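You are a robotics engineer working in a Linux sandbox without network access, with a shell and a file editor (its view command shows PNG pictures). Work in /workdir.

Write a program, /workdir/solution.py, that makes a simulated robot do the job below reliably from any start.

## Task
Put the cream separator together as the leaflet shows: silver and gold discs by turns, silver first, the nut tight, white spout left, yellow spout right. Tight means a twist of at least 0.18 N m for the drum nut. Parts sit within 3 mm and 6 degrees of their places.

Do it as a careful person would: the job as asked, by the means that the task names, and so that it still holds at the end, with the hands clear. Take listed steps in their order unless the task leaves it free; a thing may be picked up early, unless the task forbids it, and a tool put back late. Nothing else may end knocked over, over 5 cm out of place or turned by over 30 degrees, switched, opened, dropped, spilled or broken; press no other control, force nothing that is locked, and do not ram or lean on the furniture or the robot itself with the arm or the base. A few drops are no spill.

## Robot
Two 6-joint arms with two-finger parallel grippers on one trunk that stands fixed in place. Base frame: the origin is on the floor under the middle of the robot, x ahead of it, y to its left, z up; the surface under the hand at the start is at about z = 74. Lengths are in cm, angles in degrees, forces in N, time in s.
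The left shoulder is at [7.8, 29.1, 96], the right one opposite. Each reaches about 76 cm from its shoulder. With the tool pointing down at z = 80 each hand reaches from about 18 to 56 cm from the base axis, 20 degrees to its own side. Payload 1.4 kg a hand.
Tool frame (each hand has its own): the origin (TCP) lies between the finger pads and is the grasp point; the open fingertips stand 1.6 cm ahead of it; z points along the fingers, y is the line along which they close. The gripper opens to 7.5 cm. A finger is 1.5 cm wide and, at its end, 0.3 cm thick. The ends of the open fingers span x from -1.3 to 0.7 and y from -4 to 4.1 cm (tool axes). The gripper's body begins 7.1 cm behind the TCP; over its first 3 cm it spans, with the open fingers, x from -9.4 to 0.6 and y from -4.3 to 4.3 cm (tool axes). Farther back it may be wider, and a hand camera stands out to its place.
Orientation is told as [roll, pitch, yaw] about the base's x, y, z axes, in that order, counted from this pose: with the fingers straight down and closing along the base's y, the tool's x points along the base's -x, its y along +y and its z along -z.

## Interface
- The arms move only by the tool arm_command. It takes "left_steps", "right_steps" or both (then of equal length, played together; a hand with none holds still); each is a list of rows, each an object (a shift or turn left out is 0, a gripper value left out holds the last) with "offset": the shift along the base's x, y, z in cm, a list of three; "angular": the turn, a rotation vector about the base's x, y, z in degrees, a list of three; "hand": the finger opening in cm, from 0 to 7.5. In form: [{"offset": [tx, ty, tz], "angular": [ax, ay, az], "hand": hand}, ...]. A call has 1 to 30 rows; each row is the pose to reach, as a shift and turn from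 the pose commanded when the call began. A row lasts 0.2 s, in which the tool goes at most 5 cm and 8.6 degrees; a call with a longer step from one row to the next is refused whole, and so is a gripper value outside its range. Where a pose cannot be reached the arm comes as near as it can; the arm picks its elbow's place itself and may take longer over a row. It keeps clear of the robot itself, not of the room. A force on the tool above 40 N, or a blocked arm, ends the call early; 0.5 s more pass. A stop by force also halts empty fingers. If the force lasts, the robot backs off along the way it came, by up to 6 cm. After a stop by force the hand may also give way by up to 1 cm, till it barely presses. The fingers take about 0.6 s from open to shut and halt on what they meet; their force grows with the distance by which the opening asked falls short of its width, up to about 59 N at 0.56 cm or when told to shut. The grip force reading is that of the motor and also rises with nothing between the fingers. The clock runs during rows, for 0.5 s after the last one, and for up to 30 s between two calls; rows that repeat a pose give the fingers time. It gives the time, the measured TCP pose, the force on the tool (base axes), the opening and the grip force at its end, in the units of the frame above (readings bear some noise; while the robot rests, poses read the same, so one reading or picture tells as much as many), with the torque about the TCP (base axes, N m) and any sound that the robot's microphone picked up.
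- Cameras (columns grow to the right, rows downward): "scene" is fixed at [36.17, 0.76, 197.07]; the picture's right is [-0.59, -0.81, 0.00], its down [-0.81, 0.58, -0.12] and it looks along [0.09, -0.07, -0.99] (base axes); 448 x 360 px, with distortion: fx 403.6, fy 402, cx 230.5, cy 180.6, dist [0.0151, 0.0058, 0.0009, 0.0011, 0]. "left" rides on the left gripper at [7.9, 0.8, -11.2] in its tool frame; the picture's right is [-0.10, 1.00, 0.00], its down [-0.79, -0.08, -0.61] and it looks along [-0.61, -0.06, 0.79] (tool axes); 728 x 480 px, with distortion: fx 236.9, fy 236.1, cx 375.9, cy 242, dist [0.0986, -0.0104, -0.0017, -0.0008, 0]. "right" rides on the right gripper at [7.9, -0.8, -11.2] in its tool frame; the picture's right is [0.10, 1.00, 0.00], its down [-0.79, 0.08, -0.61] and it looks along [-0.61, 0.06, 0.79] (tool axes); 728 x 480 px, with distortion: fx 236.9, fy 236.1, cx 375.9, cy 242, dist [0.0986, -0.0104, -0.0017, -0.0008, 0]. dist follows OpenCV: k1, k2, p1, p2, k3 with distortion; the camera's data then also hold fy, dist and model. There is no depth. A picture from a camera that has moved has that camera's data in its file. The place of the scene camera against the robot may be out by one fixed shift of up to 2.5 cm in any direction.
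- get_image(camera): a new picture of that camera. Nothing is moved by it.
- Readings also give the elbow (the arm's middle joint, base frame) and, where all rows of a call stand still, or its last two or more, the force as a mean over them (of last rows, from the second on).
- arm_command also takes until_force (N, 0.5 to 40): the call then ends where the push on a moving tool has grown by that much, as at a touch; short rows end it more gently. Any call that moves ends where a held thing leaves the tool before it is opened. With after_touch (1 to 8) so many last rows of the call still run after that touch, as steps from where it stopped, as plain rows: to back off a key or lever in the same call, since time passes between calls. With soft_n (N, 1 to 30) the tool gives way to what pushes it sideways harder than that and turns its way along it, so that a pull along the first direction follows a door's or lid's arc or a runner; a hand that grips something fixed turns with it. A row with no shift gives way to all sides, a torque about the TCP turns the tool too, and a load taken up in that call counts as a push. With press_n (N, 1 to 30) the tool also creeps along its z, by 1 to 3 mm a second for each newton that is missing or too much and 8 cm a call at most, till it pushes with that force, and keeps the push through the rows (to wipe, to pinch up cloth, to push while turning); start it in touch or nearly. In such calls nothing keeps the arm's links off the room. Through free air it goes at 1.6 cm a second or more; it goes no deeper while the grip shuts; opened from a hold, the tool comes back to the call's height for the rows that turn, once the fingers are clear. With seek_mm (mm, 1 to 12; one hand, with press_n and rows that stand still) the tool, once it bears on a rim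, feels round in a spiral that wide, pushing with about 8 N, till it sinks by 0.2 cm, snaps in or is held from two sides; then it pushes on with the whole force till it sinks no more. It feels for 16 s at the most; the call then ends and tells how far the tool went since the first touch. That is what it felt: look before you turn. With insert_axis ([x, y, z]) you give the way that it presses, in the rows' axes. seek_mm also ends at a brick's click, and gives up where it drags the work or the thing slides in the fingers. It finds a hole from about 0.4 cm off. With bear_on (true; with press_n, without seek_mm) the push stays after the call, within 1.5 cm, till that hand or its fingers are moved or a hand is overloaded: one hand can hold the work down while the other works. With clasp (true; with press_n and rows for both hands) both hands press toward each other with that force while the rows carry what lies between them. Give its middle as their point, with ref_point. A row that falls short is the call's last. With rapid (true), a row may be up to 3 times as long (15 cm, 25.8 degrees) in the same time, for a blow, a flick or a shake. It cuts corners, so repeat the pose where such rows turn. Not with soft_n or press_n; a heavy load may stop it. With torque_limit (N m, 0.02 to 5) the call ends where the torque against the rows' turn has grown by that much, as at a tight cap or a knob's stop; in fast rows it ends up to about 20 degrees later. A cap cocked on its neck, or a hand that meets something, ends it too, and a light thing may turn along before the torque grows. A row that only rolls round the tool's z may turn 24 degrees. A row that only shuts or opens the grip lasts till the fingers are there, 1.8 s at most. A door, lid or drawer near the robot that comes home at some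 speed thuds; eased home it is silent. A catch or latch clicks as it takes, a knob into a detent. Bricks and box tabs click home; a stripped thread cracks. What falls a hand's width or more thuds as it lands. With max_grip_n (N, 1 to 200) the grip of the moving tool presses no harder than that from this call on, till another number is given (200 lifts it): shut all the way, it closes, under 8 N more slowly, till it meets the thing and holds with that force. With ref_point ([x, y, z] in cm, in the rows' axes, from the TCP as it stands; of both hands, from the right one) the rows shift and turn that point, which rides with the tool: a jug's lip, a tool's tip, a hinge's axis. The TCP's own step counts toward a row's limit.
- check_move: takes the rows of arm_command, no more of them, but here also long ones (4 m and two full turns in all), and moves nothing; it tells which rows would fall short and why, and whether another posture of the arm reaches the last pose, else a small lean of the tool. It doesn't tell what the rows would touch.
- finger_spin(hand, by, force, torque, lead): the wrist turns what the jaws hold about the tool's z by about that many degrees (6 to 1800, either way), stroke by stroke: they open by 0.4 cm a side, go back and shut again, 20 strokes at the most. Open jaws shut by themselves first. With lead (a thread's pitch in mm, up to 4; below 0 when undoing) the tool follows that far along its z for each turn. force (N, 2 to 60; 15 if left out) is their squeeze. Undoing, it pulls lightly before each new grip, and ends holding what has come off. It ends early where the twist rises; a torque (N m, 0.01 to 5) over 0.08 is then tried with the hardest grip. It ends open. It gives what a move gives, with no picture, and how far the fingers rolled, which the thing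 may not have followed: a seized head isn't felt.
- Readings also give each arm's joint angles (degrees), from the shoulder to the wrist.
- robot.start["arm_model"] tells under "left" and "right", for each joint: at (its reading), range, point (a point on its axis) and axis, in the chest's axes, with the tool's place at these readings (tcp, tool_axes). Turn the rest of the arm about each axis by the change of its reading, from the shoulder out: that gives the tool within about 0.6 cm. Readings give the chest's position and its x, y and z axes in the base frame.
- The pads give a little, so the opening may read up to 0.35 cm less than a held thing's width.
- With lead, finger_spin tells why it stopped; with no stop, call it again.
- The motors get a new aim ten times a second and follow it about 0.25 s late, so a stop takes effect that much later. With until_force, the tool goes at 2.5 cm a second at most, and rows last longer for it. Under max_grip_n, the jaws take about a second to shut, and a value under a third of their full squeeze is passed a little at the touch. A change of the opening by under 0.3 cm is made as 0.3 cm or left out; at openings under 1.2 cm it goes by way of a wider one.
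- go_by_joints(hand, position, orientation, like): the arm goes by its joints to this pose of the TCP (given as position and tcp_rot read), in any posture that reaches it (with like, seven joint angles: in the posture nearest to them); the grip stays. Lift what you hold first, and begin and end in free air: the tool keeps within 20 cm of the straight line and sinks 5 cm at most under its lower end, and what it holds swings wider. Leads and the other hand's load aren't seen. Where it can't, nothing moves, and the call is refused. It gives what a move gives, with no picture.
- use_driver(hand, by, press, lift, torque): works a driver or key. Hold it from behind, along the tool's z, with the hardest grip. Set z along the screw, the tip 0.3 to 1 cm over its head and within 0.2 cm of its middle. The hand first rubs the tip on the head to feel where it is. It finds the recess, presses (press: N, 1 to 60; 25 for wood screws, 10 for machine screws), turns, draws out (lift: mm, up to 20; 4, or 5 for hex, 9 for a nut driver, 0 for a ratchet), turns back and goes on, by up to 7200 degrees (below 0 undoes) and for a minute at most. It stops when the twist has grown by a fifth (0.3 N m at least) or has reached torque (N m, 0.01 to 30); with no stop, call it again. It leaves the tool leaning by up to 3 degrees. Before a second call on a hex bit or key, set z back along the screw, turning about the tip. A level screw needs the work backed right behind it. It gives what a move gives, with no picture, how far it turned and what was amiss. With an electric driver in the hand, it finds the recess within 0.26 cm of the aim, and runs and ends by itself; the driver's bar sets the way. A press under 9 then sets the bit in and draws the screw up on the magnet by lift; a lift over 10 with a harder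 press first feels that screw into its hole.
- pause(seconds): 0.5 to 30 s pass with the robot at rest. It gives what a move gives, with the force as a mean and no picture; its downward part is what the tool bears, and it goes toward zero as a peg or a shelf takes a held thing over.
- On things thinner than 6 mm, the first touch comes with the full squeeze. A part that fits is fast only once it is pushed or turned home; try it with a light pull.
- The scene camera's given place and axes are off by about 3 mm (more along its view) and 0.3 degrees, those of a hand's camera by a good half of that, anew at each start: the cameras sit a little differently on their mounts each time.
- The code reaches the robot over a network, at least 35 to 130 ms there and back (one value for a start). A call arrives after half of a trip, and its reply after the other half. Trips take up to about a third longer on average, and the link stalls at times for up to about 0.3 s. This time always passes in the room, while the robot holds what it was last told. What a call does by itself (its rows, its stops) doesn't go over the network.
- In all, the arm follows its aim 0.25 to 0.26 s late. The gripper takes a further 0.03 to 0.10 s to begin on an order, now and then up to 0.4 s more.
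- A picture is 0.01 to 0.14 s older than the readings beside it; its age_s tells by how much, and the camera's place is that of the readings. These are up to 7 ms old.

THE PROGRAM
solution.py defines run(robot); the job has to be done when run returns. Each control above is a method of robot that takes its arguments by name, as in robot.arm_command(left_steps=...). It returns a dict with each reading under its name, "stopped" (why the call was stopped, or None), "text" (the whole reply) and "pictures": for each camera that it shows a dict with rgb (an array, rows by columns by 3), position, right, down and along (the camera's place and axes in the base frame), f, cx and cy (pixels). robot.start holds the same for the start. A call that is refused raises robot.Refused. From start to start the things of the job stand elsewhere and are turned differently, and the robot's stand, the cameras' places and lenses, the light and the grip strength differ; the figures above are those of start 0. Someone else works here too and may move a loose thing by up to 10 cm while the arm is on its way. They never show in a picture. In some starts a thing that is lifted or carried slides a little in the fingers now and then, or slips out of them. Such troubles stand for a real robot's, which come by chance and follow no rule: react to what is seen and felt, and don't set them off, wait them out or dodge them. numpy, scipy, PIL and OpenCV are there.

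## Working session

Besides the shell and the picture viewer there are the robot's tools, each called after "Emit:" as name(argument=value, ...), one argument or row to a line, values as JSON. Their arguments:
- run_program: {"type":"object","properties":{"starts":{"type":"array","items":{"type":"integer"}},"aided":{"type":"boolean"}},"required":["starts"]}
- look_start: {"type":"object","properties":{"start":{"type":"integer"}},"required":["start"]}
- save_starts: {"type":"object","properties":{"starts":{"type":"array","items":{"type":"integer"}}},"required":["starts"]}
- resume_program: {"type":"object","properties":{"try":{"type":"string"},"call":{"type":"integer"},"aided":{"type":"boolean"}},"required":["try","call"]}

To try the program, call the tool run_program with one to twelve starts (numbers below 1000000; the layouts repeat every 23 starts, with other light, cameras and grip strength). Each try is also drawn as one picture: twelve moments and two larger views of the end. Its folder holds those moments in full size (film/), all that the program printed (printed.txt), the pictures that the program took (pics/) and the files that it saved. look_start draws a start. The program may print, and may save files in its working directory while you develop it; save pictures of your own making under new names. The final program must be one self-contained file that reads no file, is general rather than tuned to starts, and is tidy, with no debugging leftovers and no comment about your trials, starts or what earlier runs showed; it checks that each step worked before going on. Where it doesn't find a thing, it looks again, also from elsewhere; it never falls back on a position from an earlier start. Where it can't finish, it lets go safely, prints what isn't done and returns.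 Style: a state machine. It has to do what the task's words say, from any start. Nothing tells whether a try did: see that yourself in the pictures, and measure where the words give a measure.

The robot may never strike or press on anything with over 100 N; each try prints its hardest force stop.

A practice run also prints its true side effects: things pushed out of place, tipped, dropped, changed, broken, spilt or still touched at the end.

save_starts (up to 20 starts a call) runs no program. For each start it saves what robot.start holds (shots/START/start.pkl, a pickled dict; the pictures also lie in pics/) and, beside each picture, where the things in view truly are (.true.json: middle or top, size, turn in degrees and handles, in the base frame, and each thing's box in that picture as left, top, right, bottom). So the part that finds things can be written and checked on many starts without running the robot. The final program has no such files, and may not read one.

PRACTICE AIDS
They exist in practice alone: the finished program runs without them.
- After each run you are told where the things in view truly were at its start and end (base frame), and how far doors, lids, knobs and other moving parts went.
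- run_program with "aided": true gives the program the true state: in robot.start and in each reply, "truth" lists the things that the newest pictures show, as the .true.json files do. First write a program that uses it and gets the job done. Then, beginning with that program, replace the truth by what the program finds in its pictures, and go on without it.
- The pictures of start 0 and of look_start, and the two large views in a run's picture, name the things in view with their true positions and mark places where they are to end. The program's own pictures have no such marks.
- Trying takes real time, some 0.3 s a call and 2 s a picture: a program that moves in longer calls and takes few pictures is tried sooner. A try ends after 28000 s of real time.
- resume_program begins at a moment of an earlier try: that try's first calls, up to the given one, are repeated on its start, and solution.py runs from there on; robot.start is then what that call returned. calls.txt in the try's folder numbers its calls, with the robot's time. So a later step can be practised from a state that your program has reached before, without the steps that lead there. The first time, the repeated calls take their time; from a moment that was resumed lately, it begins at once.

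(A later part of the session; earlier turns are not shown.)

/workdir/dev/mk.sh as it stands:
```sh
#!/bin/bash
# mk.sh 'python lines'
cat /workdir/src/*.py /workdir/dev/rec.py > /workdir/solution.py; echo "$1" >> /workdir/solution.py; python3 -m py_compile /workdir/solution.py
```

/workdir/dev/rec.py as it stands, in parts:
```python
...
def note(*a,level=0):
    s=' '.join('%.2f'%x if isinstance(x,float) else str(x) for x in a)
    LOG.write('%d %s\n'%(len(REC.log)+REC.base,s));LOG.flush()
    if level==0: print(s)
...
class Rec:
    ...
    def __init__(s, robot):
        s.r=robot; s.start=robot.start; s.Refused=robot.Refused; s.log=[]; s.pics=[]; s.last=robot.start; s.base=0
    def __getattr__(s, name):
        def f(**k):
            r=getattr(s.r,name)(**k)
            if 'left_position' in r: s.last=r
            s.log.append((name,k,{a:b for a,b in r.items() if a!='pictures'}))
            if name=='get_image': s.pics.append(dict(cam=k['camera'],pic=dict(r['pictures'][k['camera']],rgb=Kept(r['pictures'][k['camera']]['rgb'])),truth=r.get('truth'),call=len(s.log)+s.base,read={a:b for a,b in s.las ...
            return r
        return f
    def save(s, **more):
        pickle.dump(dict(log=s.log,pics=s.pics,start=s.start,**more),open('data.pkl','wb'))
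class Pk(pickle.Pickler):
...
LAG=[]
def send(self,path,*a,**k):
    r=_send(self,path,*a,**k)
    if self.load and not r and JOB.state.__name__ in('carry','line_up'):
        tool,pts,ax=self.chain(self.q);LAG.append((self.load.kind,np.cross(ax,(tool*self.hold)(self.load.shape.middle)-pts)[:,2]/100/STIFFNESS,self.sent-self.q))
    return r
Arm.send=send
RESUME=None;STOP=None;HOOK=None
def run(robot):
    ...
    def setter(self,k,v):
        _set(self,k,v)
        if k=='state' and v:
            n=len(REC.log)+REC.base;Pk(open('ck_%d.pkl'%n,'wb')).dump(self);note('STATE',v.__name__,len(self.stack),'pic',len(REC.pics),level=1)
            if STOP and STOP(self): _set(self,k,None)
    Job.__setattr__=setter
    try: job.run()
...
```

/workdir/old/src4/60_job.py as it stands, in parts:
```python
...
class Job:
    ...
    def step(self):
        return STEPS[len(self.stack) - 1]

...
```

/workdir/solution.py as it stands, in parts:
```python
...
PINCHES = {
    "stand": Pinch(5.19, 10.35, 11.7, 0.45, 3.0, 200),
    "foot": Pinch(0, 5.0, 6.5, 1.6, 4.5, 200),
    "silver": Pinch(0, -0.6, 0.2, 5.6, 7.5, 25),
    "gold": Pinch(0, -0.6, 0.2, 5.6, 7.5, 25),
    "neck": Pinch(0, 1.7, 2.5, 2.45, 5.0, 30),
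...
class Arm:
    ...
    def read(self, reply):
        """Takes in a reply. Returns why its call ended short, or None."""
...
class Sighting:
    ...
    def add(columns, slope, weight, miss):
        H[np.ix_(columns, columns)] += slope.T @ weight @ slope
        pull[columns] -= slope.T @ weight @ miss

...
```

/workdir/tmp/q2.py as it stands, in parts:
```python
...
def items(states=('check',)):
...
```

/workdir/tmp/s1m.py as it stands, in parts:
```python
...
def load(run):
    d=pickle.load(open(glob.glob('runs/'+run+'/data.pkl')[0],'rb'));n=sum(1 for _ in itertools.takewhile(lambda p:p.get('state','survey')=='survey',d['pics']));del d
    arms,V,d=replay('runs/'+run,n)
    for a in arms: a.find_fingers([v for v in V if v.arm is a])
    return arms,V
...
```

```bash
cd /workdir; sed -n 394,425p runs/059_start171/log.txt | cut -c1-170; python3 - <<'E'
import pickle,numpy as np
d=pickle.load(open('/workdir/runs/059_start171/data.pkl','rb'))
for i in range(479,492):
    n,k,r=d['log'][i]
    if n=='get_image': print(i+1,n);continue
    rows=k.get('left_steps',[])
    print(i+1,n,len(rows),rows and (np.round(rows[-1].get('offset'),2),rows[-1].get('hand')),{a:b for a,b in k.items() if 'steps' not in a and n=='arm_command'},r['left_position'],r['left_ft_force'],r['left_grip_width'],r['left_gripper_force'])
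E
```

```text
477 pick neck left [31.85 31.35 74.98] tilt 15.00 
481   seen neck [ 0.13  0.29 -0.  ] m 0.82 lean 1.3
483   seen neck [-0.05 -0.04  0.01] m 0.83 lean 1.5
484   at grip [ 0.02  0.06 -0.07] None
486   width 2.46
489   held m 0.80 w 81 shown 0.66
489   in hand [ 0.24  0.01 -0.06] [ 0.11  0.2  -0.14] o 2.46
489 STATE carry 11 pic 107
492 STATE line_up 11 pic 107
493   held m 0.70 w 82 shown 0.66
493   in hand [ 0.05 -0.   -0.05] [ 0.11  0.41 -0.04] o 2.46
493   stack [-0.28 -0.26  0.01] lean 0.9 m 0.62 w 258 [0.03 0.03 0.05]
493   lined [ 0.06 -0.04 -0.12] lean 0.75
494 STATE lower 11 pic 108
495   low 19.41 [ 0.05  0.   19.23] [ 1.1 -1.9  0.5]
496   low 18.32 [-0.03  0.12 18.16] [ 1.5 -0.5  0.6]
497   low 17.24 [ 0.01  0.06 17.07] [-0.5 -1.1  0.1]
498   low 16.15 [ 0.01  0.04 16.16] [ 0.5 -0.9  0.6]
499   held m 0.79 w 73 shown 0.59
499   in hand [-0.01 -0.01 -0.03] [ 0.16 -0.29 -0.04] o 2.46
499   stack [-0.18 -0.08  0.08] lean 1.1 m 0.66 w 311 [0.02 0.02 0.04]
499   lined [-0.02 -0.07 -0.02] lean 0.28
501   low 15.72 [ 0.02 -0.01 15.61] [ 0.8 -0.4  0.5]
502   low 15.28 [-0.06 -0.06 15.31] [0.3 0.3 0.1]
503   low 14.83 [ 0.05 -0.02 14.69] [ 1.  -1.1  3.1]
504   low 14.39 [ 0.03 -0.02 14.58] [-1.5  2.1  3.8]
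505   low 13.95 [ 0.06 -0.01 14.45] [-2.4  4.1 10.8]
505   felt -0.20
505 STATE centre 11 pic 109
506   held m 0.72 w 67 shown 0.54
506   in hand [ 0.03  0.01 -0.05] [-0.58 -0.17  0.14] o 2.46
506   stack [-0.16 -0.06 -0.16] lean 1.0 m 0.67 w 340 [0.02 0.02 0.03]
480 arm_command 2 (array([0., 0., 0.]), 5.0) {'max_grip_n': 200} [30.67, 30.48, 84.4] [0.1, -0.7, 0.4] 4.95 0.0
481 get_image
482 arm_command 5 (array([ 0.65,  0.57, -3.3 ]), None) {} [31.47, 31.01, 81.3] [-0.3, -0.7, 0.9] 4.95 0.0
483 get_image
484 arm_command 10 (array([ 0.66,  0.27, -2.69]), None) {'until_force': 12} [32.08, 31.5, 78.48] [-0.6, -0.2, 0.4] 4.95 0.1
485 arm_command 2 (array([0., 0., 0.]), 0.0) {'max_grip_n': 30} [32.36, 31.45, 78.53] [-0.9, -0.3, 5.4] 2.46 27.6
486 arm_command 2 (array([0., 0., 0.]), 0.0) {'max_grip_n': 30} [32.36, 31.45, 78.53] [-1.0, 0.6, 3.2] 2.46 27.0
487 arm_command 6 (array([-0.08, -0.  ,  3.06]), None) {} [32.48, 31.56, 81.5] [-0.8, -0.1, -2.2] 2.46 27.1
488 arm_command 3 (array([0.16, 0.11, 0.34]), None) {} [32.54, 31.57, 81.85] [-0.3, -0.1, -1.0] 2.46 27.3
489 get_image
490 go_by_joints 0 [] {} [32.55, 31.6, 81.93] [1.8, -0.4, -1.0] 2.46 27.1
491 arm_command 29 (array([  0.92, -39.24,  16.67]), None) {} [33.62, -7.8, 98.87] [-1.5, 1.6, -1.2] 2.46 27.5
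492 go_by_joints 0 [] {} [33.4, -7.76, 98.63] [1.1, -1.1, 0.9] 2.46 27.3
```

```bash
cd /workdir; rm -f runs/059_*/ck_*.pkl; python3 - <<'E'
s=open('dev/rec.py').read()
s=s.replace("""        def f(**k):
            r=getattr(s.r,name)(**k)
""","""        def f(**k):
            drop=name=='arm_command' and s.drop
            if drop:
                s.drop=None;key=[a for a in k if a.endswith('steps')][0];row,wide=drop
                k[key]=k[key][:row+2]
                for x in k[key][row:]: x['hand']=wide
            r=getattr(s.r,name)(**k)
            if drop and not r.get('stopped'): r['stopped']='practice drop in row %d'%row
""").replace("s.base=0\n","s.base=0; s.drop=None\n",1)
s=s.replace("""def send(self,path,*a,**k):
""","""INJECT=None;SEEN=set();RNG=None
def send(self,path,*a,**k):
    global RNG
    if INJECT and self.load and JOB.state.__name__=='carry' and JOB.step.bases and len(path)>10 and len(JOB.stack) not in SEEN:
        SEEN.add(len(JOB.stack));RNG=RNG or np.random.default_rng(int(abs(sum(REC.start['left_position']))*1000+abs(sum(REC.start['left_joint angles']))*10))
        if RNG.random()<INJECT(self.load.kind):
            row=int(np.clip(RNG.lognormal(np.log(6),0.65),1,min(len(path),30)-2))
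            REC.drop=(row,float(min(7.5,PINCHES[self.load.kind].width+1.5)));note('DROP',self.load.kind,'row',row,'of',len(path),level=1)
""")
s=s.replace("""            n=len(REC.log)+REC.base;Pk(open('ck_%d.pkl'%n,'wb')).dump(self);note(""","""            n=len(REC.log)+REC.base
            if v.__name__ in CK: Pk(open('ck_%d.pkl'%n,'wb')).dump(self)
            note(""").replace("RESUME=None;","CK=('choose','recover');RESUME=None;")
open('dev/rec.py','w').write(s)
E
dev/mk.sh 'INJECT=lambda kind: 0.3 if kind in ("silver","gold") else 0.4
STOP=lambda j: j.troubles[len(j.stack)]>=4'; tail -22 solution.py; df -h . | tail -1
```

```text
    global REC,JOB
    REC=Rec(robot)
    if RESUME:
        opts=[(Upk(open(glob.glob('/workdir/runs/%s*/ck_%d.pkl'%r)[0],'rb')).load(),r[1]) for r in (RESUME if isinstance(RESUME,list) else [RESUME])]
        JOB,REC.base=min(opts,key=lambda o:sum(np.linalg.norm(a.chain(a.q)[0].p-robot.start[a.hand+'_position']) for a in o[0].arms));del opts
    else: JOB=Job(REC)
    job=JOB
    if HOOK: HOOK(job)
    _set=Job.__setattr__
    def setter(self,k,v):
        _set(self,k,v)
        if k=='state' and v:
            n=len(REC.log)+REC.base
            if v.__name__ in CK: Pk(open('ck_%d.pkl'%n,'wb')).dump(self)
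            note('STATE',v.__name__,len(self.stack),'pic',len(REC.pics),level=1)
            if STOP and STOP(self): _set(self,k,None)
    Job.__setattr__=setter
    try: job.run()
    except Exception: print(traceback.format_exc()[-900:])
    REC.save(lag=LAG);print('calls',len(REC.log),'pics',len(REC.pics),'cpu %.0f'%time.process_time(),'MB',__import__('resource').getrusage(0).ru_maxrss//1024)
INJECT=lambda kind: 0.3 if kind in ("silver","gold") else 0.4
STOP=lambda j: j.troubles[len(j.stack)]>=4
/dev/vda        252G   23G   59G  28% /
```

Emit:
run_program(
  starts=[175,176,177,178,179,180,181,182,183,184,185,186],
)

```text
start 175: the program ran to its end; ended at 748 s after 348 calls; force stops 0; side effects: none; picture: runs/060_start175/film.png
truly, at the start (base frame, cm): cream separator stand middle [53.9, 0.1, 79.9], turned -63.0 degrees; drum foot middle [27.7, 17.3, 79.6], turned 143.0 degrees; silver cone disc middle [40.7, 38.8, 76.9], turned -90.0 degrees; gold cone disc middle [32.0, 47.5, 76.9], turned -90.0 degrees; silver cone disc middle [57.5, 19.5, 76.9], turned -90.0 degrees; gold cone disc middle [49.4, 38.8, 76.9], turned -90.0 degrees; silver cone disc middle [49.4, 47.5, 76.9], turned -90.0 degrees; gold cone disc middle [40.7, 30.1, 76.9], turned -90.0 degrees; silver cone disc middle [57.5, 28.5, 76.9], turned -90.0 degrees; gold cone disc middle [40.7, 47.5, 76.9], turned -90.0 degrees; silver cone disc middle [49.4, 30.1, 76.9], turned -90.0 degrees; blue neck disc middle [27.6, 30.7, 76.2], turned -18.0 degrees; drum hood middle [47.9, 18.5, 78.4], turned -157.0 degrees; white milk spout middle [34.9, -44.0, 77.6], turned -90.0 degrees; yellow cream spout middle [50.5, -27.1, 77.1], turned -87.0 degrees; float chamber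 middle [66.8, -28.0, 76.8], turned 167.0 degrees
truly, at the end (base frame, cm): cream separator stand middle [37.4, -5.8, 79.9], turned -92.0 degrees; drum foot middle [37.3, -7.4, 89.8], turned 91.0 degrees; silver cone disc middle [40.7, 38.8, 76.9], turned -90.0 degrees; gold cone disc middle [32.0, 47.5, 76.9], turned -90.0 degrees; silver cone disc middle [57.5, 19.5, 76.9], turned -90.0 degrees; gold cone disc middle [49.4, 38.8, 76.9], turned -90.0 degrees; silver cone disc middle [49.4, 47.5, 76.9], turned -90.0 degrees; gold cone disc middle [40.7, 30.1, 76.9], turned -90.0 degrees; silver cone disc middle [57.5, 28.5, 76.9], turned -90.0 degrees; gold cone disc middle [40.7, 47.5, 76.9], turned -90.0 degrees; silver cone disc middle [49.4, 30.1, 76.9], turned -90.0 degrees; blue neck disc middle [27.6, 30.7, 76.2], turned -18.0 degrees; drum hood middle [47.9, 18.5, 78.4], turned -157.0 degrees; white milk spout middle [34.9, -44.0, 77.6], turned -90.0 degrees; yellow cream spout middle [50.5, -27.1, 77.1], turned -87.0 degrees; float chamber middle [66.8, -28.0, 76.8], turned 167.0 degrees
stand at [34.41 -5.32 74.22] -2.37 goal [34.  -5.5] strokes 5
carry: the left arm was stopped on its way: practice drop in row 17
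search: the foot wasn't found
refound foot [ 35.25 -44.    76.7 ] [ 0.01  1.   -0.07] from [34.84 -5.58 86.96]
pick: the foot isn't where it was
refound foot [ 34.92 -44.02  77.65] [ 0.03  0.98 -0.19] from [ 35.19 -44.1   76.73]
pick: the foot isn't where it was
calls 348 pics 119 cpu 1075 MB 309

start 176: the program ran to its end; ended at 1879 s after 1112 calls; force stops 0; side effects: none; picture: runs/060_start176/film.png
truly, at the start (base frame, cm): cream separator stand middle [56.2, -8.7, 79.9], turned 97.0 degrees; drum foot middle [35.0, 10.4, 79.6], turned -7.0 degrees; silver cone disc middle [45.0, 34.0, 76.9], turned -85.0 degrees; gold cone disc middle [35.6, 42.0, 76.9], turned -85.0 degrees; silver cone disc middle [63.2, 16.1, 76.9], turned -85.0 degrees; gold cone disc middle [53.6, 34.7, 76.9], turned -85.0 degrees; silver cone disc middle [52.9, 43.4, 76.9], turned -85.0 degrees; gold cone disc middle [45.6, 25.3, 76.9], turned -85.0 degrees; silver cone disc middle [62.5, 25.1, 76.9], turned -85.0 degrees; gold cone disc middle [44.3, 42.7, 76.9], turned -85.0 degrees; silver cone disc middle [54.3, 26.0, 76.9], turned -85.0 degrees; blue neck disc middle [31.0, 25.0, 76.0], turned -19.0 degrees; drum hood middle [47.0, 12.4, 78.4], turned -133.0 degrees; white milk spout middle [38.5, -49.2, 77.6], turned -90.0 degrees; yellow cream spout middle [53.7, -25.8, 77.1], turned 1.0 degrees; float chamber middle [73.4, -29.7, 76.6], turned 155.0 degrees
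truly, at the end (base frame, cm): cream separator stand middle [40.7, -9.3, 79.9], turned -90.0 degrees; drum foot middle [37.7, -9.3, 88.8], turned -95.0 degrees; drum hood middle [37.8, -9.4, 88.6], turned -169.0 degrees; white milk spout middle [37.7, -5.5, 87.8], turned -89.0 degrees; yellow cream spout middle [38.2, -13.1, 92.2], turned -85.0 degrees; float chamber middle [37.8, -9.2, 95.8], turned -163.0 degrees; red float middle [37.8, -9.3, 96.1], turned -55.0 degrees; milk tank middle [37.8, -9.3, 101.3], turned -59.0 degrees; milk stopper middle [37.7, -9.3, 103.5], turned -50.0 degrees; drum nut middle [37.7, -9.3, 92.9], turned 44.0 degrees; spout drying board middle [52.0, -41.0, 75.6], turned -90.0 degrees; disc drying board middle [49.2, 28.5, 76.1], turned -85.0 degrees
stand at [37.32 -9.5  74.17] -0.06 goal [37. -9.] strokes 6
carry: the left arm was stopped on its way: practice drop in row 2
refound foot [36.43  8.62 75.01] [0.01 0.   1.  ] from [37.14  6.88 83.9 ]
carry: the left arm was stopped on its way: practice drop in row 1
refound gold [53.11 34.43 76.4 ] [0.54 0.19 0.82] from [55.31 34.45 83.83]
tight 18 strokes, free 0.05, twist 0.42, h 18.20
carry: the right arm was stopped on its way: practice drop in row 11
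refound white [ 50.89 -45.88  74.93] [0.01 0.01 1.  ] from [ 46.63 -40.02  91.85]
carry: the right arm was stopped on its way: practice drop in row 6
refound chamber [ 74.93 -29.01  74.46] [0.11 0.01 0.99] from [ 72.65 -25.11  91.23]
carry: the right arm was stopped on its way: practice drop in row 4
refound bowl [ 55.87 -26.66  74.83] [ 0.01 -0.01  1.  ] from [ 54.75 -26.28  91.24]
The cream separator is put together.
calls 1112 pics 254 cpu 290 MB 271

start 177: the program ran to its end; ended at 788 s after 378 calls; force stops 0; side effects: none; picture: runs/060_start177/film.png
truly, at the start (base frame, cm): cream separator stand middle [56.6, -3.1, 79.9], turned -88.0 degrees; drum foot middle [34.4, 16.0, 79.6], turned 17.0 degrees; silver cone disc middle [46.3, 37.1, 76.9], turned -102.0 degrees; gold cone disc middle [39.5, 47.4, 76.9], turned -102.0 degrees; silver cone disc middle [58.8, 14.8, 76.9], turned -102.0 degrees; gold cone disc middle [54.8, 35.3, 76.9], turned -102.0 degrees; silver cone disc middle [56.5, 43.9, 76.9], turned -102.0 degrees; gold cone disc middle [44.5, 28.6, 76.9], turned -102.0 degrees; silver cone disc middle [60.6, 23.6, 76.9], turned -102.0 degrees; gold cone disc middle [48.0, 45.6, 76.9], turned -102.0 degrees; silver cone disc middle [53.0, 26.8, 76.9], turned -102.0 degrees; blue neck disc middle [30.7, 30.8, 76.1], turned -2.0 degrees; drum hood middle [49.7, 17.4, 78.4], turned 123.0 degrees; white milk spout middle [30.1, -50.2, 77.6], turned 92.0 degrees; yellow cream spout middle [46.1, -27.6, 77.1], turned -93.0 degrees; float chamber middle [61.1, -28.5, 76.8], turned -173.0 degrees
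truly, at the end (base frame, cm): cream separator stand middle [36.8, -5.7, 79.9], turned -90.0 degrees; drum foot middle [36.6, -7.6, 89.8], turned -3.0 degrees; silver cone disc middle [46.3, 37.1, 76.9], turned -102.0 degrees; gold cone disc middle [39.5, 47.4, 76.9], turned -102.0 degrees; silver cone disc middle [58.8, 14.8, 76.9], turned -102.0 degrees; gold cone disc middle [54.8, 35.3, 76.9], turned -102.0 degrees; silver cone disc middle [56.5, 43.9, 76.9], turned -102.0 degrees; gold cone disc middle [44.5, 28.6, 76.9], turned -102.0 degrees; silver cone disc middle [60.6, 23.6, 76.9], turned -102.0 degrees; gold cone disc middle [48.0, 45.6, 76.9], turned -102.0 degrees; silver cone disc middle [53.0, 26.8, 76.9], turned -102.0 degrees; blue neck disc middle [30.7, 30.8, 76.1], turned -2.0 degrees; drum hood middle [49.7, 17.4, 78.4], turned 123.0 degrees; white milk spout middle [30.1, -50.2, 77.6], turned 92.0 degrees; yellow cream spout middle [46.1, -27.6, 77.1], turned -93.0 degrees; float chamber middle [61.1, -28.5, 76.8], turned -173.0 degrees
stand at [33.81 -5.52 74.24] 0.19 goal [34. -5.] strokes 5
carry: the left arm was stopped on its way: practice drop in row 16
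search: the foot wasn't found
search: the foot wasn't found
search: the foot wasn't found
calls 378 pics 132 cpu 1344 MB 312

start 178: the program ran to its end; ended at 2030 s after 1200 calls; force stops 0; side effects: none; picture: runs/060_start178/film.png
truly, at the start (base frame, cm): cream separator stand middle [52.2, -4.5, 79.9], turned -5.0 degrees; drum foot middle [34.3, 15.6, 79.6], turned 52.0 degrees; silver cone disc middle [37.8, 38.6, 76.9], turned -90.0 degrees; gold cone disc middle [29.1, 47.3, 76.9], turned -90.0 degrees; silver cone disc middle [54.6, 19.2, 76.9], turned -90.0 degrees; gold cone disc middle [46.5, 38.5, 76.9], turned -90.0 degrees; silver cone disc middle [46.5, 47.2, 76.9], turned -90.0 degrees; gold cone disc middle [37.8, 29.9, 76.9], turned -90.0 degrees; silver cone disc middle [54.6, 28.2, 76.9], turned -90.0 degrees; gold cone disc middle [37.8, 47.3, 76.9], turned -90.0 degrees; silver cone disc middle [46.5, 29.8, 76.9], turned -90.0 degrees; blue neck disc middle [29.5, 31.9, 76.2], turned 165.0 degrees; drum hood middle [44.5, 21.8, 78.4], turned 97.0 degrees; white milk spout middle [32.4, -48.3, 77.6], turned -91.0 degrees; yellow cream spout middle [44.6, -31.6, 77.1], turned -91.0 degrees; float chamber middle [65.7, -29.0, 76.8], turned 15.0 degrees
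truly, at the end (base frame, cm): cream separator stand middle [38.8, -9.0, 79.9], turned -88.0 degrees; drum foot middle [35.8, -9.1, 88.8], turned -3.0 degrees; drum hood middle [35.8, -9.2, 88.6], turned 54.0 degrees; white milk spout middle [35.8, -5.3, 87.8], turned -88.0 degrees; yellow cream spout middle [36.0, -12.8, 92.2], turned -87.0 degrees; float chamber middle [35.9, -8.9, 95.8], turned 50.0 degrees; red float middle [35.9, -8.9, 96.1], turned 76.0 degrees; milk tank middle [35.9, -9.0, 101.3], turned -67.0 degrees; milk stopper middle [35.9, -9.0, 103.5], turned -59.0 degrees; drum nut middle [35.8, -9.1, 92.9], turned 167.0 degrees; spout drying board middle [46.0, -40.3, 75.6], turned -91.0 degrees; disc drying board middle [41.6, 32.8, 76.1], turned -90.0 degrees
stand at [35.62 -8.91 74.11] 1.47 goal [34. -9.] strokes 5
carry: the left arm was stopped on its way: practice drop in row 28
refound gold [44.26  4.48 74.21] [ 0.01 -0.01  1.  ] from [43.2  -0.97 98.62]
carry: the left arm was stopped on its way: practice drop in row 7
refound gold [48.4  -2.97 74.29] [ 0.02 -0.01  1.  ] from [41.9  -4.99 94.11]
carry: the left arm was stopped on its way: practice drop in row 3
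refound silver [54.93 13.05 74.49] [ 0.   -0.22  0.98] from [52.53 10.23 84.9 ]
carry: the left arm was stopped on its way: practice drop in row 5
refound neck [36.13 26.73 76.22] [-0.22 -0.41  0.88] from [38.26 22.84 83.84]
tight 18 strokes, free 0.04, twist 0.42, h 18.20
carry: the right arm was stopped on its way: practice drop in row 2
refound yellow [ 46.43 -27.59  74.67] [ 0.01 -0.    1.  ] from [ 47.33 -27.94  84.94]
carry: the right arm was stopped on its way: practice drop in row 7
refound float [60.64 -5.46 74.03] [0.02 0.03 1.  ] from [62.36 -5.6  92.97]
carry: the right arm was stopped on its way: practice drop in row 6
refound bowl [ 61.94 -54.71  74.73] [0. 0. 1.] from [ 60.84 -50.16  89.61]
check: the plug doesn't sit right
MISSED plug 0
The cream separator is put together.
calls 1200 pics 293 cpu 267 MB 296

start 179: the program ran to its end; ended at 1052 s after 605 calls; force stops 0; side effects: none; picture: runs/060_start179/film.png
truly, at the start (base frame, cm): cream separator stand middle [53.0, -3.7, 79.9], turned -11.0 degrees; drum foot middle [31.3, 20.1, 79.6], turned -23.0 degrees; silver cone disc middle [48.8, 39.9, 76.9], turned -106.0 degrees; gold cone disc middle [42.7, 50.6, 76.9], turned -106.0 degrees; silver cone disc middle [59.8, 16.8, 76.9], turned -106.0 degrees; gold cone disc middle [57.2, 37.5, 76.9], turned -106.0 degrees; silver cone disc middle [59.5, 45.9, 76.9], turned -106.0 degrees; gold cone disc middle [46.4, 31.5, 76.9], turned -106.0 degrees; silver cone disc middle [62.2, 25.4, 76.9], turned -106.0 degrees; gold cone disc middle [51.1, 48.2, 76.9], turned -106.0 degrees; silver cone disc middle [54.8, 29.1, 76.9], turned -106.0 degrees; blue neck disc middle [36.7, 28.6, 76.2], turned -21.0 degrees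; drum hood middle [52.3, 20.7, 78.4], turned 81.0 degrees; white milk spout middle [33.5, -44.2, 77.6], turned -90.0 degrees; yellow cream spout middle [45.5, -27.4, 77.1], turned -90.0 degrees; float chamber middle [62.7, -26.2, 76.8], turned -92.0 degrees
truly, at the end (base frame, cm): cream separator stand middle [38.8, -6.8, 79.9], turned -90.0 degrees; drum foot middle [35.7, -6.8, 88.8], turned -90.0 degrees; silver cone disc middle [35.8, -6.8, 85.9], turned -172.0 degrees; gold cone disc middle [35.7, -6.8, 87.1], turned -170.0 degrees; silver cone disc middle [35.8, -6.7, 87.5], turned -152.0 degrees; gold cone disc middle [57.2, 37.5, 76.9], turned -106.0 degrees; silver cone disc middle [59.6, 46.0, 77.3], turned -98.0 degrees; gold cone disc middle [35.7, -6.8, 86.3], turned -153.0 degrees; silver cone disc middle [62.2, 25.4, 76.9], turned -106.0 degrees; gold cone disc middle [35.7, -6.7, 87.9], turned -172.0 degrees; silver cone disc middle [35.7, -6.8, 86.7], turned 177.0 degrees; blue neck disc middle [36.7, 28.6, 76.2], turned -21.0 degrees; drum hood middle [52.3, 20.7, 78.4], turned 81.0 degrees; white milk spout middle [33.5, -44.2, 77.6], turned -90.0 degrees; yellow cream spout middle [45.5, -27.4, 77.1], turned -90.0 degrees; float chamber middle [62.7, -26.2, 76.8], turned -92.0 degrees
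stand at [35.51 -6.6  74.17] -0.22 goal [34.  -5.5] strokes 4
carry: the left arm was stopped on its way: practice drop in row 2
refound silver [49.65 40.18 76.45] [0.59 0.12 0.8 ] from [51.55 38.49 85.76]
carry: the left arm was stopped on its way: practice drop in row 10
refound gold [48.69 39.97 75.9 ] [ 0.02 -0.01  1.  ] from [51.99 35.51 89.4 ]
carry: the left arm was stopped on its way: practice drop in row 4
search: the silver wasn't found
search: the silver wasn't found
search: the silver wasn't found
calls 605 pics 185 cpu 206 MB 285

start 180: the program ran to its end; ended at 1988 s after 1177 calls; force stops 0; side effects: none; picture: runs/060_start180/film.png
truly, at the start (base frame, cm): cream separator stand middle [55.4, 0.6, 79.9], turned -80.0 degrees; drum foot middle [31.3, 17.6, 79.6], turned -99.0 degrees; silver cone disc middle [41.1, 36.9, 76.9], turned -90.0 degrees; gold cone disc middle [32.4, 45.6, 76.9], turned -90.0 degrees; silver cone disc middle [57.9, 17.6, 76.9], turned -90.0 degrees; gold cone disc middle [49.8, 36.9, 76.9], turned -90.0 degrees; silver cone disc middle [49.8, 45.6, 76.9], turned -90.0 degrees; gold cone disc middle [41.1, 28.2, 76.9], turned -90.0 degrees; silver cone disc middle [57.9, 26.6, 76.9], turned -90.0 degrees; gold cone disc middle [41.1, 45.6, 76.9], turned -90.0 degrees; silver cone disc middle [49.8, 28.2, 76.9], turned -90.0 degrees; blue neck disc middle [28.3, 27.9, 76.2], turned 120.0 degrees; drum hood middle [49.1, 16.0, 78.4], turned 83.0 degrees; white milk spout middle [33.5, -44.2, 77.6], turned -90.0 degrees; yellow cream spout middle [50.8, -20.6, 77.1], turned 91.0 degrees; float chamber middle [66.1, -28.4, 76.8], turned 21.0 degrees
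truly, at the end (base frame, cm): cream separator stand middle [37.4, -4.8, 79.9], turned -90.0 degrees; drum foot middle [34.4, -4.8, 88.8], turned -95.0 degrees; drum hood middle [34.4, -4.8, 88.6], turned 48.0 degrees; white milk spout middle [34.5, -0.9, 87.8], turned -90.0 degrees; yellow cream spout middle [34.4, -8.6, 92.2], turned -90.0 degrees; float chamber middle [34.4, -4.8, 95.8], turned 47.0 degrees; red float middle [34.4, -4.9, 96.1], turned 92.0 degrees; milk tank middle [34.4, -4.7, 101.3], turned -179.0 degrees; milk stopper middle [34.4, -4.7, 103.5], turned -40.0 degrees; drum nut middle [34.4, -4.8, 92.9], turned -109.0 degrees; disc drying board middle [44.9, 31.1, 76.1], turned -90.0 degrees; spout drying board middle [47.0, -36.0, 75.6], turned -90.0 degrees
stand at [34.23 -4.66 74.09] -0.06 goal [34.  -5.5] strokes 5
carry: the left arm was stopped on its way: practice drop in row 2
refound gold [33.19 46.14 76.59] [0.56 0.23 0.79] from [35.77 46.24 83.92]
carry: the left arm was stopped on its way: practice drop in row 6
refound silver [53.27 40.32 74.82] [ 0.02 -0.01  1.  ] from [54.12 36.28 87.93]
pick: the gold isn't where it was
refound gold [49.77 36.51 76.41] [0.37 0.56 0.74] from [49.96 36.89 76.03]
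carry: the left arm was stopped on its way: practice drop in row 12
refound neck [47.11  0.53 74.15] [0.01 0.   1.  ] from [39.13  6.84 93.28]
carry: the left arm was stopped on its way: stopped in row 7 (left hand): the held thing left the tool; the commanded pose is now the measured one
refound nut [34.45 37.09 75.01] [0.04 0.01 1.  ] from [37.15 34.46 82.24]
tight 18 strokes, free 0.05, twist 0.49, h 18.20
carry: the right arm was stopped on its way: practice drop in row 10
refound chamber [ 61.04 -18.55  74.75] [ 0.02 -0.    1.  ] from [ 59.16 -15.76  94.12]
carry: the right arm was stopped on its way: practice drop in row 6
refound bowl [ 58.88 -24.75  74.81] [ 0.   -0.01  1.  ] from [ 54.31 -20.92  94.46]
The cream separator is put together.
calls 1177 pics 287 cpu 269 MB 271

start 181: the program ran to its end; ended at 1418 s after 791 calls; force stops 0; side effects: none; picture: runs/060_start181/film.png
truly, at the start (base frame, cm): cream separator stand middle [53.3, -12.2, 79.9], turned -62.0 degrees; drum foot middle [37.8, 11.1, 79.6], turned 95.0 degrees; silver cone disc middle [43.5, 28.2, 76.9], turned -97.0 degrees; gold cone disc middle [35.9, 37.8, 76.9], turned -97.0 degrees; silver cone disc middle [57.9, 7.0, 76.9], turned -97.0 degrees; gold cone disc middle [52.2, 27.1, 76.9], turned -97.0 degrees; silver cone disc middle [53.2, 35.8, 76.9], turned -97.0 degrees; gold cone disc middle [42.5, 19.5, 76.9], turned -97.0 degrees; silver cone disc middle [59.0, 16.0, 76.9], turned -97.0 degrees; gold cone disc middle [44.6, 36.8, 76.9], turned -97.0 degrees; silver cone disc middle [51.1, 18.5, 76.9], turned -97.0 degrees; blue neck disc middle [28.5, 17.1, 76.2], turned -103.0 degrees; drum hood middle [48.3, 5.4, 78.4], turned 92.0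 degrees; white milk spout middle [33.5, -54.2, 77.6], turned -90.0 degrees; yellow cream spout middle [45.5, -37.4, 77.1], turned -90.0 degrees; float chamber middle [61.1, -34.4, 76.8], turned -144.0 degrees
truly, at the end (base frame, cm): cream separator stand middle [37.9, -6.9, 79.9], turned -88.0 degrees; drum foot middle [34.9, -6.9, 88.8], turned 2.0 degrees; silver cone disc middle [34.9, -6.9, 85.9], turned -144.0 degrees; gold cone disc middle [34.9, -6.9, 86.3], turned -164.0 degrees; silver cone disc middle [34.9, -7.0, 89.1], turned -156.0 degrees; gold cone disc middle [34.9, -7.0, 88.7], turned -119.0 degrees; silver cone disc middle [34.9, -6.9, 87.5], turned -129.0 degrees; gold cone disc middle [34.9, -6.9, 87.1], turned -134.0 degrees; silver cone disc middle [34.9, -7.0, 88.3], turned -136.0 degrees; gold cone disc middle [34.9, -6.9, 87.9], turned -154.0 degrees; silver cone disc middle [34.9, -6.9, 86.7], turned -134.0 degrees; blue neck disc middle [37.1, -2.9, 86.9], turned -30.0 degrees; drum hood middle [48.3, 5.4, 78.4], turned 92.0 degrees; white milk spout middle [33.5, -54.2, 77.6], turned -90.0 degrees; yellow cream spout middle [45.5, -37.4, 77.1], turned -90.0 degrees; float chamber middle [61.1, -34.4, 76.8], turned -144.0 degrees
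stand at [34.7  -6.73 74.22] 1.60 goal [34.  -7.5] strokes 4
carry: the left arm was stopped on its way: practice drop in row 6
refound foot [39.75  5.66 74.77] [0.01 0.01 1.  ] from [39.83  1.83 89.96]
carry: the left arm was stopped on its way: practice drop in row 13
refound silver [51.65 18.   76.28] [ 0.48 -0.34  0.81] from [52.51 14.05 92.36]
line_up: the silver doesn't show in the hand
try_again: the silver doesn't show in the hand
carry: the left arm was stopped on its way: practice drop in row 4
refound gold [53.23 25.86 76.21] [ 0.41 -0.46  0.79] from [53.63 21.43 87.46]
carry: the left arm was stopped on its way: practice drop in row 8
refound silver [48.23 -2.11 74.27] [0.03 0.   1.  ] from [46.41 -3.51 92.38]
pick: the fingers shut to 2.7 cm on the silver
carry: the left arm was stopped on its way: practice drop in row 16
search: the neck wasn't found
search: the neck wasn't found
search: the neck wasn't found
calls 791 pics 233 cpu 250 MB 284

start 182: the program ran to its end; ended at 1663 s after 991 calls; force stops 0; side effects: none; picture: runs/060_start182/film.png
truly, at the start (base frame, cm): cream separator stand middle [58.5, -8.5, 79.9], turned -84.0 degrees; drum foot middle [34.2, 19.2, 79.6], turned 72.0 degrees; silver cone disc middle [48.3, 37.2, 76.9], turned -98.0 degrees; gold cone disc middle [40.8, 47.0, 76.9], turned -98.0 degrees; silver cone disc middle [62.3, 15.8, 76.9], turned -98.0 degrees; gold cone disc middle [56.9, 36.0, 76.9], turned -98.0 degrees; silver cone disc middle [58.1, 44.6, 76.9], turned -98.0 degrees; gold cone disc middle [47.1, 28.5, 76.9], turned -98.0 degrees; silver cone disc middle [63.5, 24.7, 76.9], turned -98.0 degrees; gold cone disc middle [49.5, 45.8, 76.9], turned -98.0 degrees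; silver cone disc middle [55.7, 27.4, 76.9], turned -98.0 degrees; blue neck disc middle [38.5, 29.7, 76.2], turned -98.0 degrees; drum hood middle [52.0, 12.3, 78.4], turned -52.0 degrees; white milk spout middle [38.1, -49.7, 77.6], turned -93.0 degrees; yellow cream spout middle [50.9, -33.5, 77.1], turned -93.0 degrees; float chamber middle [68.4, -28.8, 76.8], turned 151.0 degrees
truly, at the end (base frame, cm): cream separator stand middle [40.4, -8.3, 79.9], turned -89.0 degrees; drum foot middle [37.4, -8.4, 88.8], turned -4.0 degrees; drum hood middle [37.3, -8.4, 88.6], turned -86.0 degrees; white milk spout middle [37.3, -4.5, 87.8], turned -89.0 degrees; yellow cream spout middle [37.5, -12.2, 92.2], turned -89.0 degrees; float chamber middle [37.5, -8.3, 95.8], turned -176.0 degrees; red float middle [37.4, -8.2, 96.1], turned -137.0 degrees; milk tank middle [37.5, -8.2, 101.3], turned -31.0 degrees; milk stopper middle [37.5, -8.3, 103.5], turned -43.0 degrees; drum nut middle [37.4, -8.4, 92.9], turned -43.0 degrees; spout drying board middle [52.0, -42.2, 75.6], turned -93.0 degrees; disc drying board middle [51.3, 30.9, 76.1], turned -98.0 degrees
stand at [37.24 -8.22 74.15] 1.21 goal [37. -9.] strokes 5
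carry: the left arm was stopped on its way: practice drop in row 8
refound silver [56.43 19.43 74.92] [ 0.02 -0.01  1.  ] from [55.6  15.01 90.33]
tight 17 strokes, free 0.03, twist 0.41, h 18.20
pick: the float isn't where it was
refound float [ 43.84 -29.06  74.62] [ 0.   -0.03  1.  ] from [ 35.65 -25.41  74.83]
carry: the right arm was stopped on its way: practice drop in row 12
refound bowl [ 62.22 -32.91  74.83] [-0.01 -0.02  1.  ] from [ 60.93 -28.74  93.79]
The cream separator is put together.
calls 991 pics 221 cpu 213 MB 266

start 183: the program ran to its end; ended at 1234 s after 684 calls; force stops 0; side effects: none; picture: runs/060_start183/film.png
truly, at the start (base frame, cm): cream separator stand middle [55.0, -5.8, 79.9], turned -69.0 degrees; drum foot middle [42.7, 13.0, 79.6], turned 111.0 degrees; silver cone disc middle [48.3, 34.0, 76.9], turned -96.0 degrees; gold cone disc middle [40.5, 43.5, 76.9], turned -96.0 degrees; silver cone disc middle [63.1, 13.2, 76.9], turned -96.0 degrees; gold cone disc middle [57.0, 33.2, 76.9], turned -96.0 degrees; silver cone disc middle [57.8, 41.8, 76.9], turned -96.0 degrees; gold cone disc middle [47.5, 25.4, 76.9], turned -96.0 degrees; silver cone disc middle [64.0, 22.1, 76.9], turned -96.0 degrees; gold cone disc middle [49.2, 42.7, 76.9], turned -96.0 degrees; silver cone disc middle [56.1, 24.5, 76.9], turned -96.0 degrees; blue neck disc middle [35.9, 25.6, 76.2], turned -100.0 degrees; drum hood middle [52.2, 14.2, 78.4], turned -96.0 degrees; white milk spout middle [38.5, -49.2, 77.6], turned -90.0 degrees; yellow cream spout middle [50.5, -32.4, 77.1], turned -90.0 degrees; float chamber middle [64.3, -32.3, 76.8], turned 98.0 degrees
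truly, at the end (base frame, cm): cream separator stand middle [41.0, -9.7, 79.9], turned -90.0 degrees; drum foot middle [38.0, -9.7, 88.8], turned -90.0 degrees; silver cone disc middle [38.0, -9.7, 85.9], turned 134.0 degrees; gold cone disc middle [38.0, -9.7, 86.3], turned -166.0 degrees; silver cone disc middle [63.2, 13.3, 77.4], turned -95.0 degrees; gold cone disc middle [57.0, 33.2, 76.9], turned -96.0 degrees; silver cone disc middle [38.0, -9.7, 86.7], turned -156.0 degrees; gold cone disc middle [38.0, -9.7, 87.1], turned -136.0 degrees; silver cone disc middle [62.5, 14.6, 77.4], turned -120.0 degrees; gold cone disc middle [49.2, 42.7, 76.9], turned -96.0 degrees; silver cone disc middle [58.2, 2.2, 74.8], turned 178.0 degrees; blue neck disc middle [36.0, 25.6, 76.2], turned -100.0 degrees; drum hood middle [52.4, 14.7, 78.4], turned -93.0 degrees; white milk spout middle [38.5, -49.2, 77.6], turned -90.0 degrees; yellow cream spout middle [50.5, -32.4, 77.1], turned -90.0 degrees; float chamber middle [64.3, -32.3, 76.8], turned 98.0 degrees
stand at [38.11 -9.37 74.17] -0.63 goal [37. -9.] strokes 3
carry: the left arm was stopped on its way: practice drop in row 11
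refound foot [63.55  2.54 77.5 ] [-0.29  0.93 -0.23] from [41.06 -7.06 92.28]
carry: the foot can't be set down as it is held
refound foot [43.21  8.51 77.64] [-0.24  0.94 -0.25] from [43.4   8.3  77.55]
let_go: the left arm was stopped: stopped in row 6 (left hand): the arm was blocked; the commanded pose is now the measured one
carry: the left arm was stopped on its way: practice drop in row 5
refound silver [51.47 30.96 74.73] [ 0. -0.  1.] from [52.75 27.23 87.3 ]
carry: the left arm was stopped on its way: practice drop in row 10
refound silver [57.94  2.41 75.77] [ 0.01 -0.02  1.  ] from [54.48  9.18 91.73]
carry: the left arm was stopped on its way: practice drop in row 8
search: the silver wasn't found
search: the silver wasn't found
search: the silver wasn't found
calls 684 pics 220 cpu 757 MB 313

start 184: the program ran to its end; ended at 722 s after 457 calls; force stops 0; side effects: none; picture: runs/060_start184/film.png
truly, at the start (base frame, cm): cream separator stand middle [55.5, -7.3, 79.9], turned -55.0 degrees; drum foot middle [42.2, 14.5, 79.6], turned -104.0 degrees; silver cone disc middle [45.4, 33.7, 76.9], turned -89.0 degrees; gold cone disc middle [36.5, 42.2, 76.9], turned -89.0 degrees; silver cone disc middle [62.6, 14.8, 76.9], turned -89.0 degrees; gold cone disc middle [54.1, 33.9, 76.9], turned -89.0 degrees; silver cone disc middle [53.9, 42.6, 76.9], turned -89.0 degrees; gold cone disc middle [45.6, 25.0, 76.9], turned -89.0 degrees; silver cone disc middle [62.4, 23.8, 76.9], turned -89.0 degrees; gold cone disc middle [45.2, 42.4, 76.9], turned -89.0 degrees; silver cone disc middle [54.3, 25.2, 76.9], turned -89.0 degrees; blue neck disc middle [31.0, 21.7, 76.0], turned -44.0 degrees; drum hood middle [53.1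, 13.4, 78.4], turned 119.0 degrees; white milk spout middle [39.6, -48.8, 77.6], turned -90.0 degrees; yellow cream spout middle [51.7, -32.0, 77.1], turned -90.0 degrees; float chamber middle [70.2, -30.7, 76.8], turned -22.0 degrees
truly, at the end (base frame, cm): cream separator stand middle [39.5, -9.0, 79.9], turned -88.0 degrees; drum foot middle [36.5, -9.1, 88.8], turned -178.0 degrees; silver cone disc middle [62.8, 14.7, 77.3], turned -71.0 degrees; gold cone disc middle [54.0, 33.8, 77.3], turned -88.0 degrees; silver cone disc middle [63.5, 20.0, 75.6], turned -72.0 degrees; gold cone disc middle [36.5, -9.2, 87.9], turned -144.0 degrees; blue neck disc middle [31.0, 21.7, 76.0], turned -44.0 degrees; drum hood middle [53.2, 13.4, 78.4], turned 119.0 degrees; white milk spout middle [39.6, -48.8, 77.6], turned -90.0 degrees; yellow cream spout middle [51.7, -32.0, 77.1], turned -90.0 degrees; float chamber middle [70.2, -30.7, 76.8], turned -22.0 degrees; red float middle [40.6, -26.7, 76.1], turned -116.0 degrees; milk tank middle [58.8, -57.0, 79.0], turned -45.0 degrees; milk stopper middle [40.2, -34.6, 80.2], turned -90.0 degrees; drum nut middle [36.0, 36.2, 75.5], turned -110.0 degrees; disc drying board middle [49.3, 28.0, 76.1], turned -89.0 degrees
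stand at [36.51 -8.79 74.15] 1.45 goal [37. -7.] strokes 3
carry: the left arm was stopped on its way: practice drop in row 4
refound silver [53.84 42.86 76.2 ] [ 0.01 -0.01  1.  ] from [57.27 39.02 87.06]
carry: the left arm was stopped on its way: practice drop in row 10
refound gold [52.68 29.44 74.88] [ 0.02 -0.03  1.  ] from [52.85 26.28 90.05]
carry: the left arm was stopped on its way: practice drop in row 7
refound silver [63.28 20.12 75.66] [0.06 0.32 0.95] from [61.09 14.16 90.23]
line_up: the silver doesn't show in the hand
MISSED silver 0
line_up: the silver doesn't show in the hand
check_aside: the silver isn't where it was put
calls 457 pics 113 cpu 146 MB 270

start 185: the program ran to its end; ended at 609 s after 363 calls; force stops 0; side effects: sep disc0 is still touched; picture: runs/060_start185/film.png
truly, at the start (base frame, cm): cream separator stand middle [49.2, 3.2, 79.9], turned 27.0 degrees; drum foot middle [39.2, 22.6, 79.6], turned -35.0 degrees; silver cone disc middle [43.8, 43.9, 76.9], turned -90.0 degrees; gold cone disc middle [35.0, 52.6, 76.9], turned -90.0 degrees; silver cone disc middle [60.7, 24.7, 76.9], turned -90.0 degrees; gold cone disc middle [52.5, 43.9, 76.9], turned -90.0 degrees; silver cone disc middle [52.4, 52.6, 76.9], turned -90.0 degrees; gold cone disc middle [43.8, 35.2, 76.9], turned -90.0 degrees; silver cone disc middle [60.6, 33.7, 76.9], turned -90.0 degrees; gold cone disc middle [43.7, 52.6, 76.9], turned -90.0 degrees; silver cone disc middle [52.5, 35.2, 76.9], turned -90.0 degrees; blue neck disc middle [34.2, 36.8, 76.2], turned 56.0 degrees; drum hood middle [49.7, 24.6, 78.4], turned -90.0 degrees; white milk spout middle [35.8, -45.1, 77.6], turned 99.0 degrees; yellow cream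 spout middle [50.6, -22.4, 77.1], turned -90.0 degrees; float chamber middle [72.9, -22.4, 76.7], turned 9.0 degrees
truly, at the end (base frame, cm): cream separator stand middle [40.2, -2.2, 79.9], turned -87.0 degrees; drum foot middle [37.1, -2.4, 88.8], turned 3.0 degrees; silver cone disc middle [43.4, 43.8, 79.0], turned -26.0 degrees; gold cone disc middle [35.0, 52.6, 76.9], turned -90.0 degrees; silver cone disc middle [60.7, 24.7, 76.9], turned -90.0 degrees; gold cone disc middle [52.5, 43.9, 76.9], turned -92.0 degrees; silver cone disc middle [52.4, 52.6, 76.9], turned -90.0 degrees; gold cone disc middle [43.8, 35.2, 76.9], turned -90.0 degrees; silver cone disc middle [60.6, 33.7, 76.9], turned -90.0 degrees; gold cone disc middle [43.7, 52.6, 76.9], turned -90.0 degrees; silver cone disc middle [52.5, 35.2, 76.9], turned -90.0 degrees; blue neck disc middle [34.2, 36.8, 76.2], turned 56.0 degrees; drum hood middle [49.7, 24.6, 78.4], turned -90.0 degrees; white milk spout middle [35.8, -45.1, 77.6], turned 99.0 degrees; yellow cream spout middle [50.6, -22.4, 77.1], turned -90.0 degrees; float chamber middle [72.9, -22.4, 76.7], turned 9.0 degrees
stand at [36.95 -2.52 74.26] 2.33 goal [37.  -2.5] strokes 6
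carry: the left arm was stopped on its way: practice drop in row 6
refound foot [43.1  16.41 74.51] [ 0.01 -0.13  0.99] from [42.84 12.25 87.02]
carry: the left arm was stopped on its way: practice drop in row 2
refound silver [47.58 46.91 76.42] [ 0.03 -0.    1.  ] from [46.47 43.   85.13]
MISSED silver 0
MISSED silver 1
MISSED silver 2
MISSED silver 3
line_up: the left arm can't reach [36.9 -2.6 95.2]
carry: the silver can't be set down as it is held
MISSED silver 0
MISSED silver 1
line_up: the silver doesn't show in the hand
calls 363 pics 93 cpu 183 MB 269

start 186: the program ran to its end; ended at 2276 s after 1348 calls; force stops 0; side effects: none; picture: runs/060_start186/film.png
truly, at the start (base frame, cm): cream separator stand middle [57.7, -6.7, 79.9], turned -66.0 degrees; drum foot middle [39.2, 10.4, 79.6], turned -76.0 degrees; silver cone disc middle [46.4, 32.8, 76.9], turned -88.0 degrees; gold cone disc middle [37.4, 41.2, 76.9], turned -88.0 degrees; silver cone disc middle [63.9, 14.0, 76.9], turned -88.0 degrees; gold cone disc middle [55.1, 33.1, 76.9], turned -88.0 degrees; silver cone disc middle [54.8, 41.7, 76.9], turned -88.0 degrees; gold cone disc middle [46.7, 24.1, 76.9], turned -88.0 degrees; silver cone disc middle [63.5, 23.0, 76.9], turned -88.0 degrees; gold cone disc middle [46.1, 41.5, 76.9], turned -88.0 degrees; silver cone disc middle [55.4, 24.4, 76.9], turned -88.0 degrees; blue neck disc middle [36.4, 25.7, 76.2], turned -48.0 degrees; drum hood middle [51.6, 15.6, 78.4], turned -53.0 degrees; white milk spout middle [39.1, -53.1, 77.6], turned 22.0 degrees; yellow cream spout middle [51.7, -31.6, 77.1], turned -89.0 degrees; float chamber middle [69.9, -32.1, 76.8], turned -130.0 degrees
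truly, at the end (base frame, cm): cream separator stand middle [40.6, -9.0, 79.9], turned -88.0 degrees; drum foot middle [37.7, -9.1, 88.8], turned -93.0 degrees; drum hood middle [37.6, -9.2, 88.6], turned -66.0 degrees; white milk spout middle [37.5, -5.3, 87.8], turned -88.0 degrees; yellow cream spout middle [37.7, -12.9, 92.2], turned -88.0 degrees; float chamber middle [37.6, -9.1, 95.8], turned -97.0 degrees; milk tank middle [37.6, -9.1, 101.3], turned -142.0 degrees; milk stopper middle [37.7, -9.0, 103.5], turned -49.0 degrees; drum nut middle [37.7, -9.1, 92.9], turned -172.0 degrees; spout drying board middle [53.4, -40.2, 75.6], turned -89.0 degrees; disc drying board middle [50.4, 27.1, 76.1], turned -88.0 degrees
stand at [37.59 -8.88 74.15] 1.48 goal [37. -9.] strokes 6
line_up: the left arm can't reach [38.4 -9.4 96.3]
carry: the foot can't be set down as it is held
carry: the foot can't be set down as it is held
carry: the left arm was stopped on its way: practice drop in row 3
refound silver [47.58 32.91 76.54] [0.62 0.03 0.78] from [50.46 29.25 86.31]
MISSED silver 0
carry: the left arm was stopped on its way: practice drop in row 4
refound gold [41.56 41.11 75.89] [-0.35  0.04  0.94] from [43.58 38.13 85.72]
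MISSED gold 0
choose: the gold can't be gripped where it was seen
refound gold [41.7  41.25 74.95] [0.02 0.   1.  ] from [41.71 41.16 75.82]
carry: the left arm was stopped on its way: practice drop in row 4
refound neck [41.64 19.76 75.11] [0.   0.01 1.  ] from [43.52 16.26 84.34]
carry: the left arm was stopped on its way: stopped in row 7 (left hand): the held thing left the tool; the commanded pose is now the measured one
refound hood [51.27  8.87 75.02] [0.01 0.   1.  ] from [49.8   4.5  87.08]
tight 18 strokes, free 0.05, twist 0.44, h 18.20
carry: the right arm was stopped on its way: practice drop in row 2
refound white [ 43.28 -52.43  75.03] [0.01 0.   1.  ] from [ 43.88 -52.79  83.93]
carry: the right arm was stopped on its way: practice drop in row 6
refound yellow [ 53.16 -25.26  74.98] [ 0.03 -0.02  1.  ] from [ 51.17 -22.41  89.37]
carry: the right arm was stopped on its way: practice drop in row 5
refound float [60.38 -5.38 74.09] [ 0.03 -0.01  1.  ] from [62.49 -4.48 89.8 ]
carry: the right arm was stopped on its way: practice drop in row 8
refound bowl [ 53.32 -39.79  74.97] [ 0.01 -0.    1.  ] from [ 51.85 -35.89  90.48]
carry: the right arm was stopped on its way: stopped in row 7 (right hand): the held thing left the tool; the commanded pose is now the measured one
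refound bowl [ 53.47 -26.94  74.86] [ 0.   -0.01  1.  ] from [ 56.15 -33.88  90.16]
The cream separator is put together.
calls 1348 pics 317 cpu 328 MB 271
```

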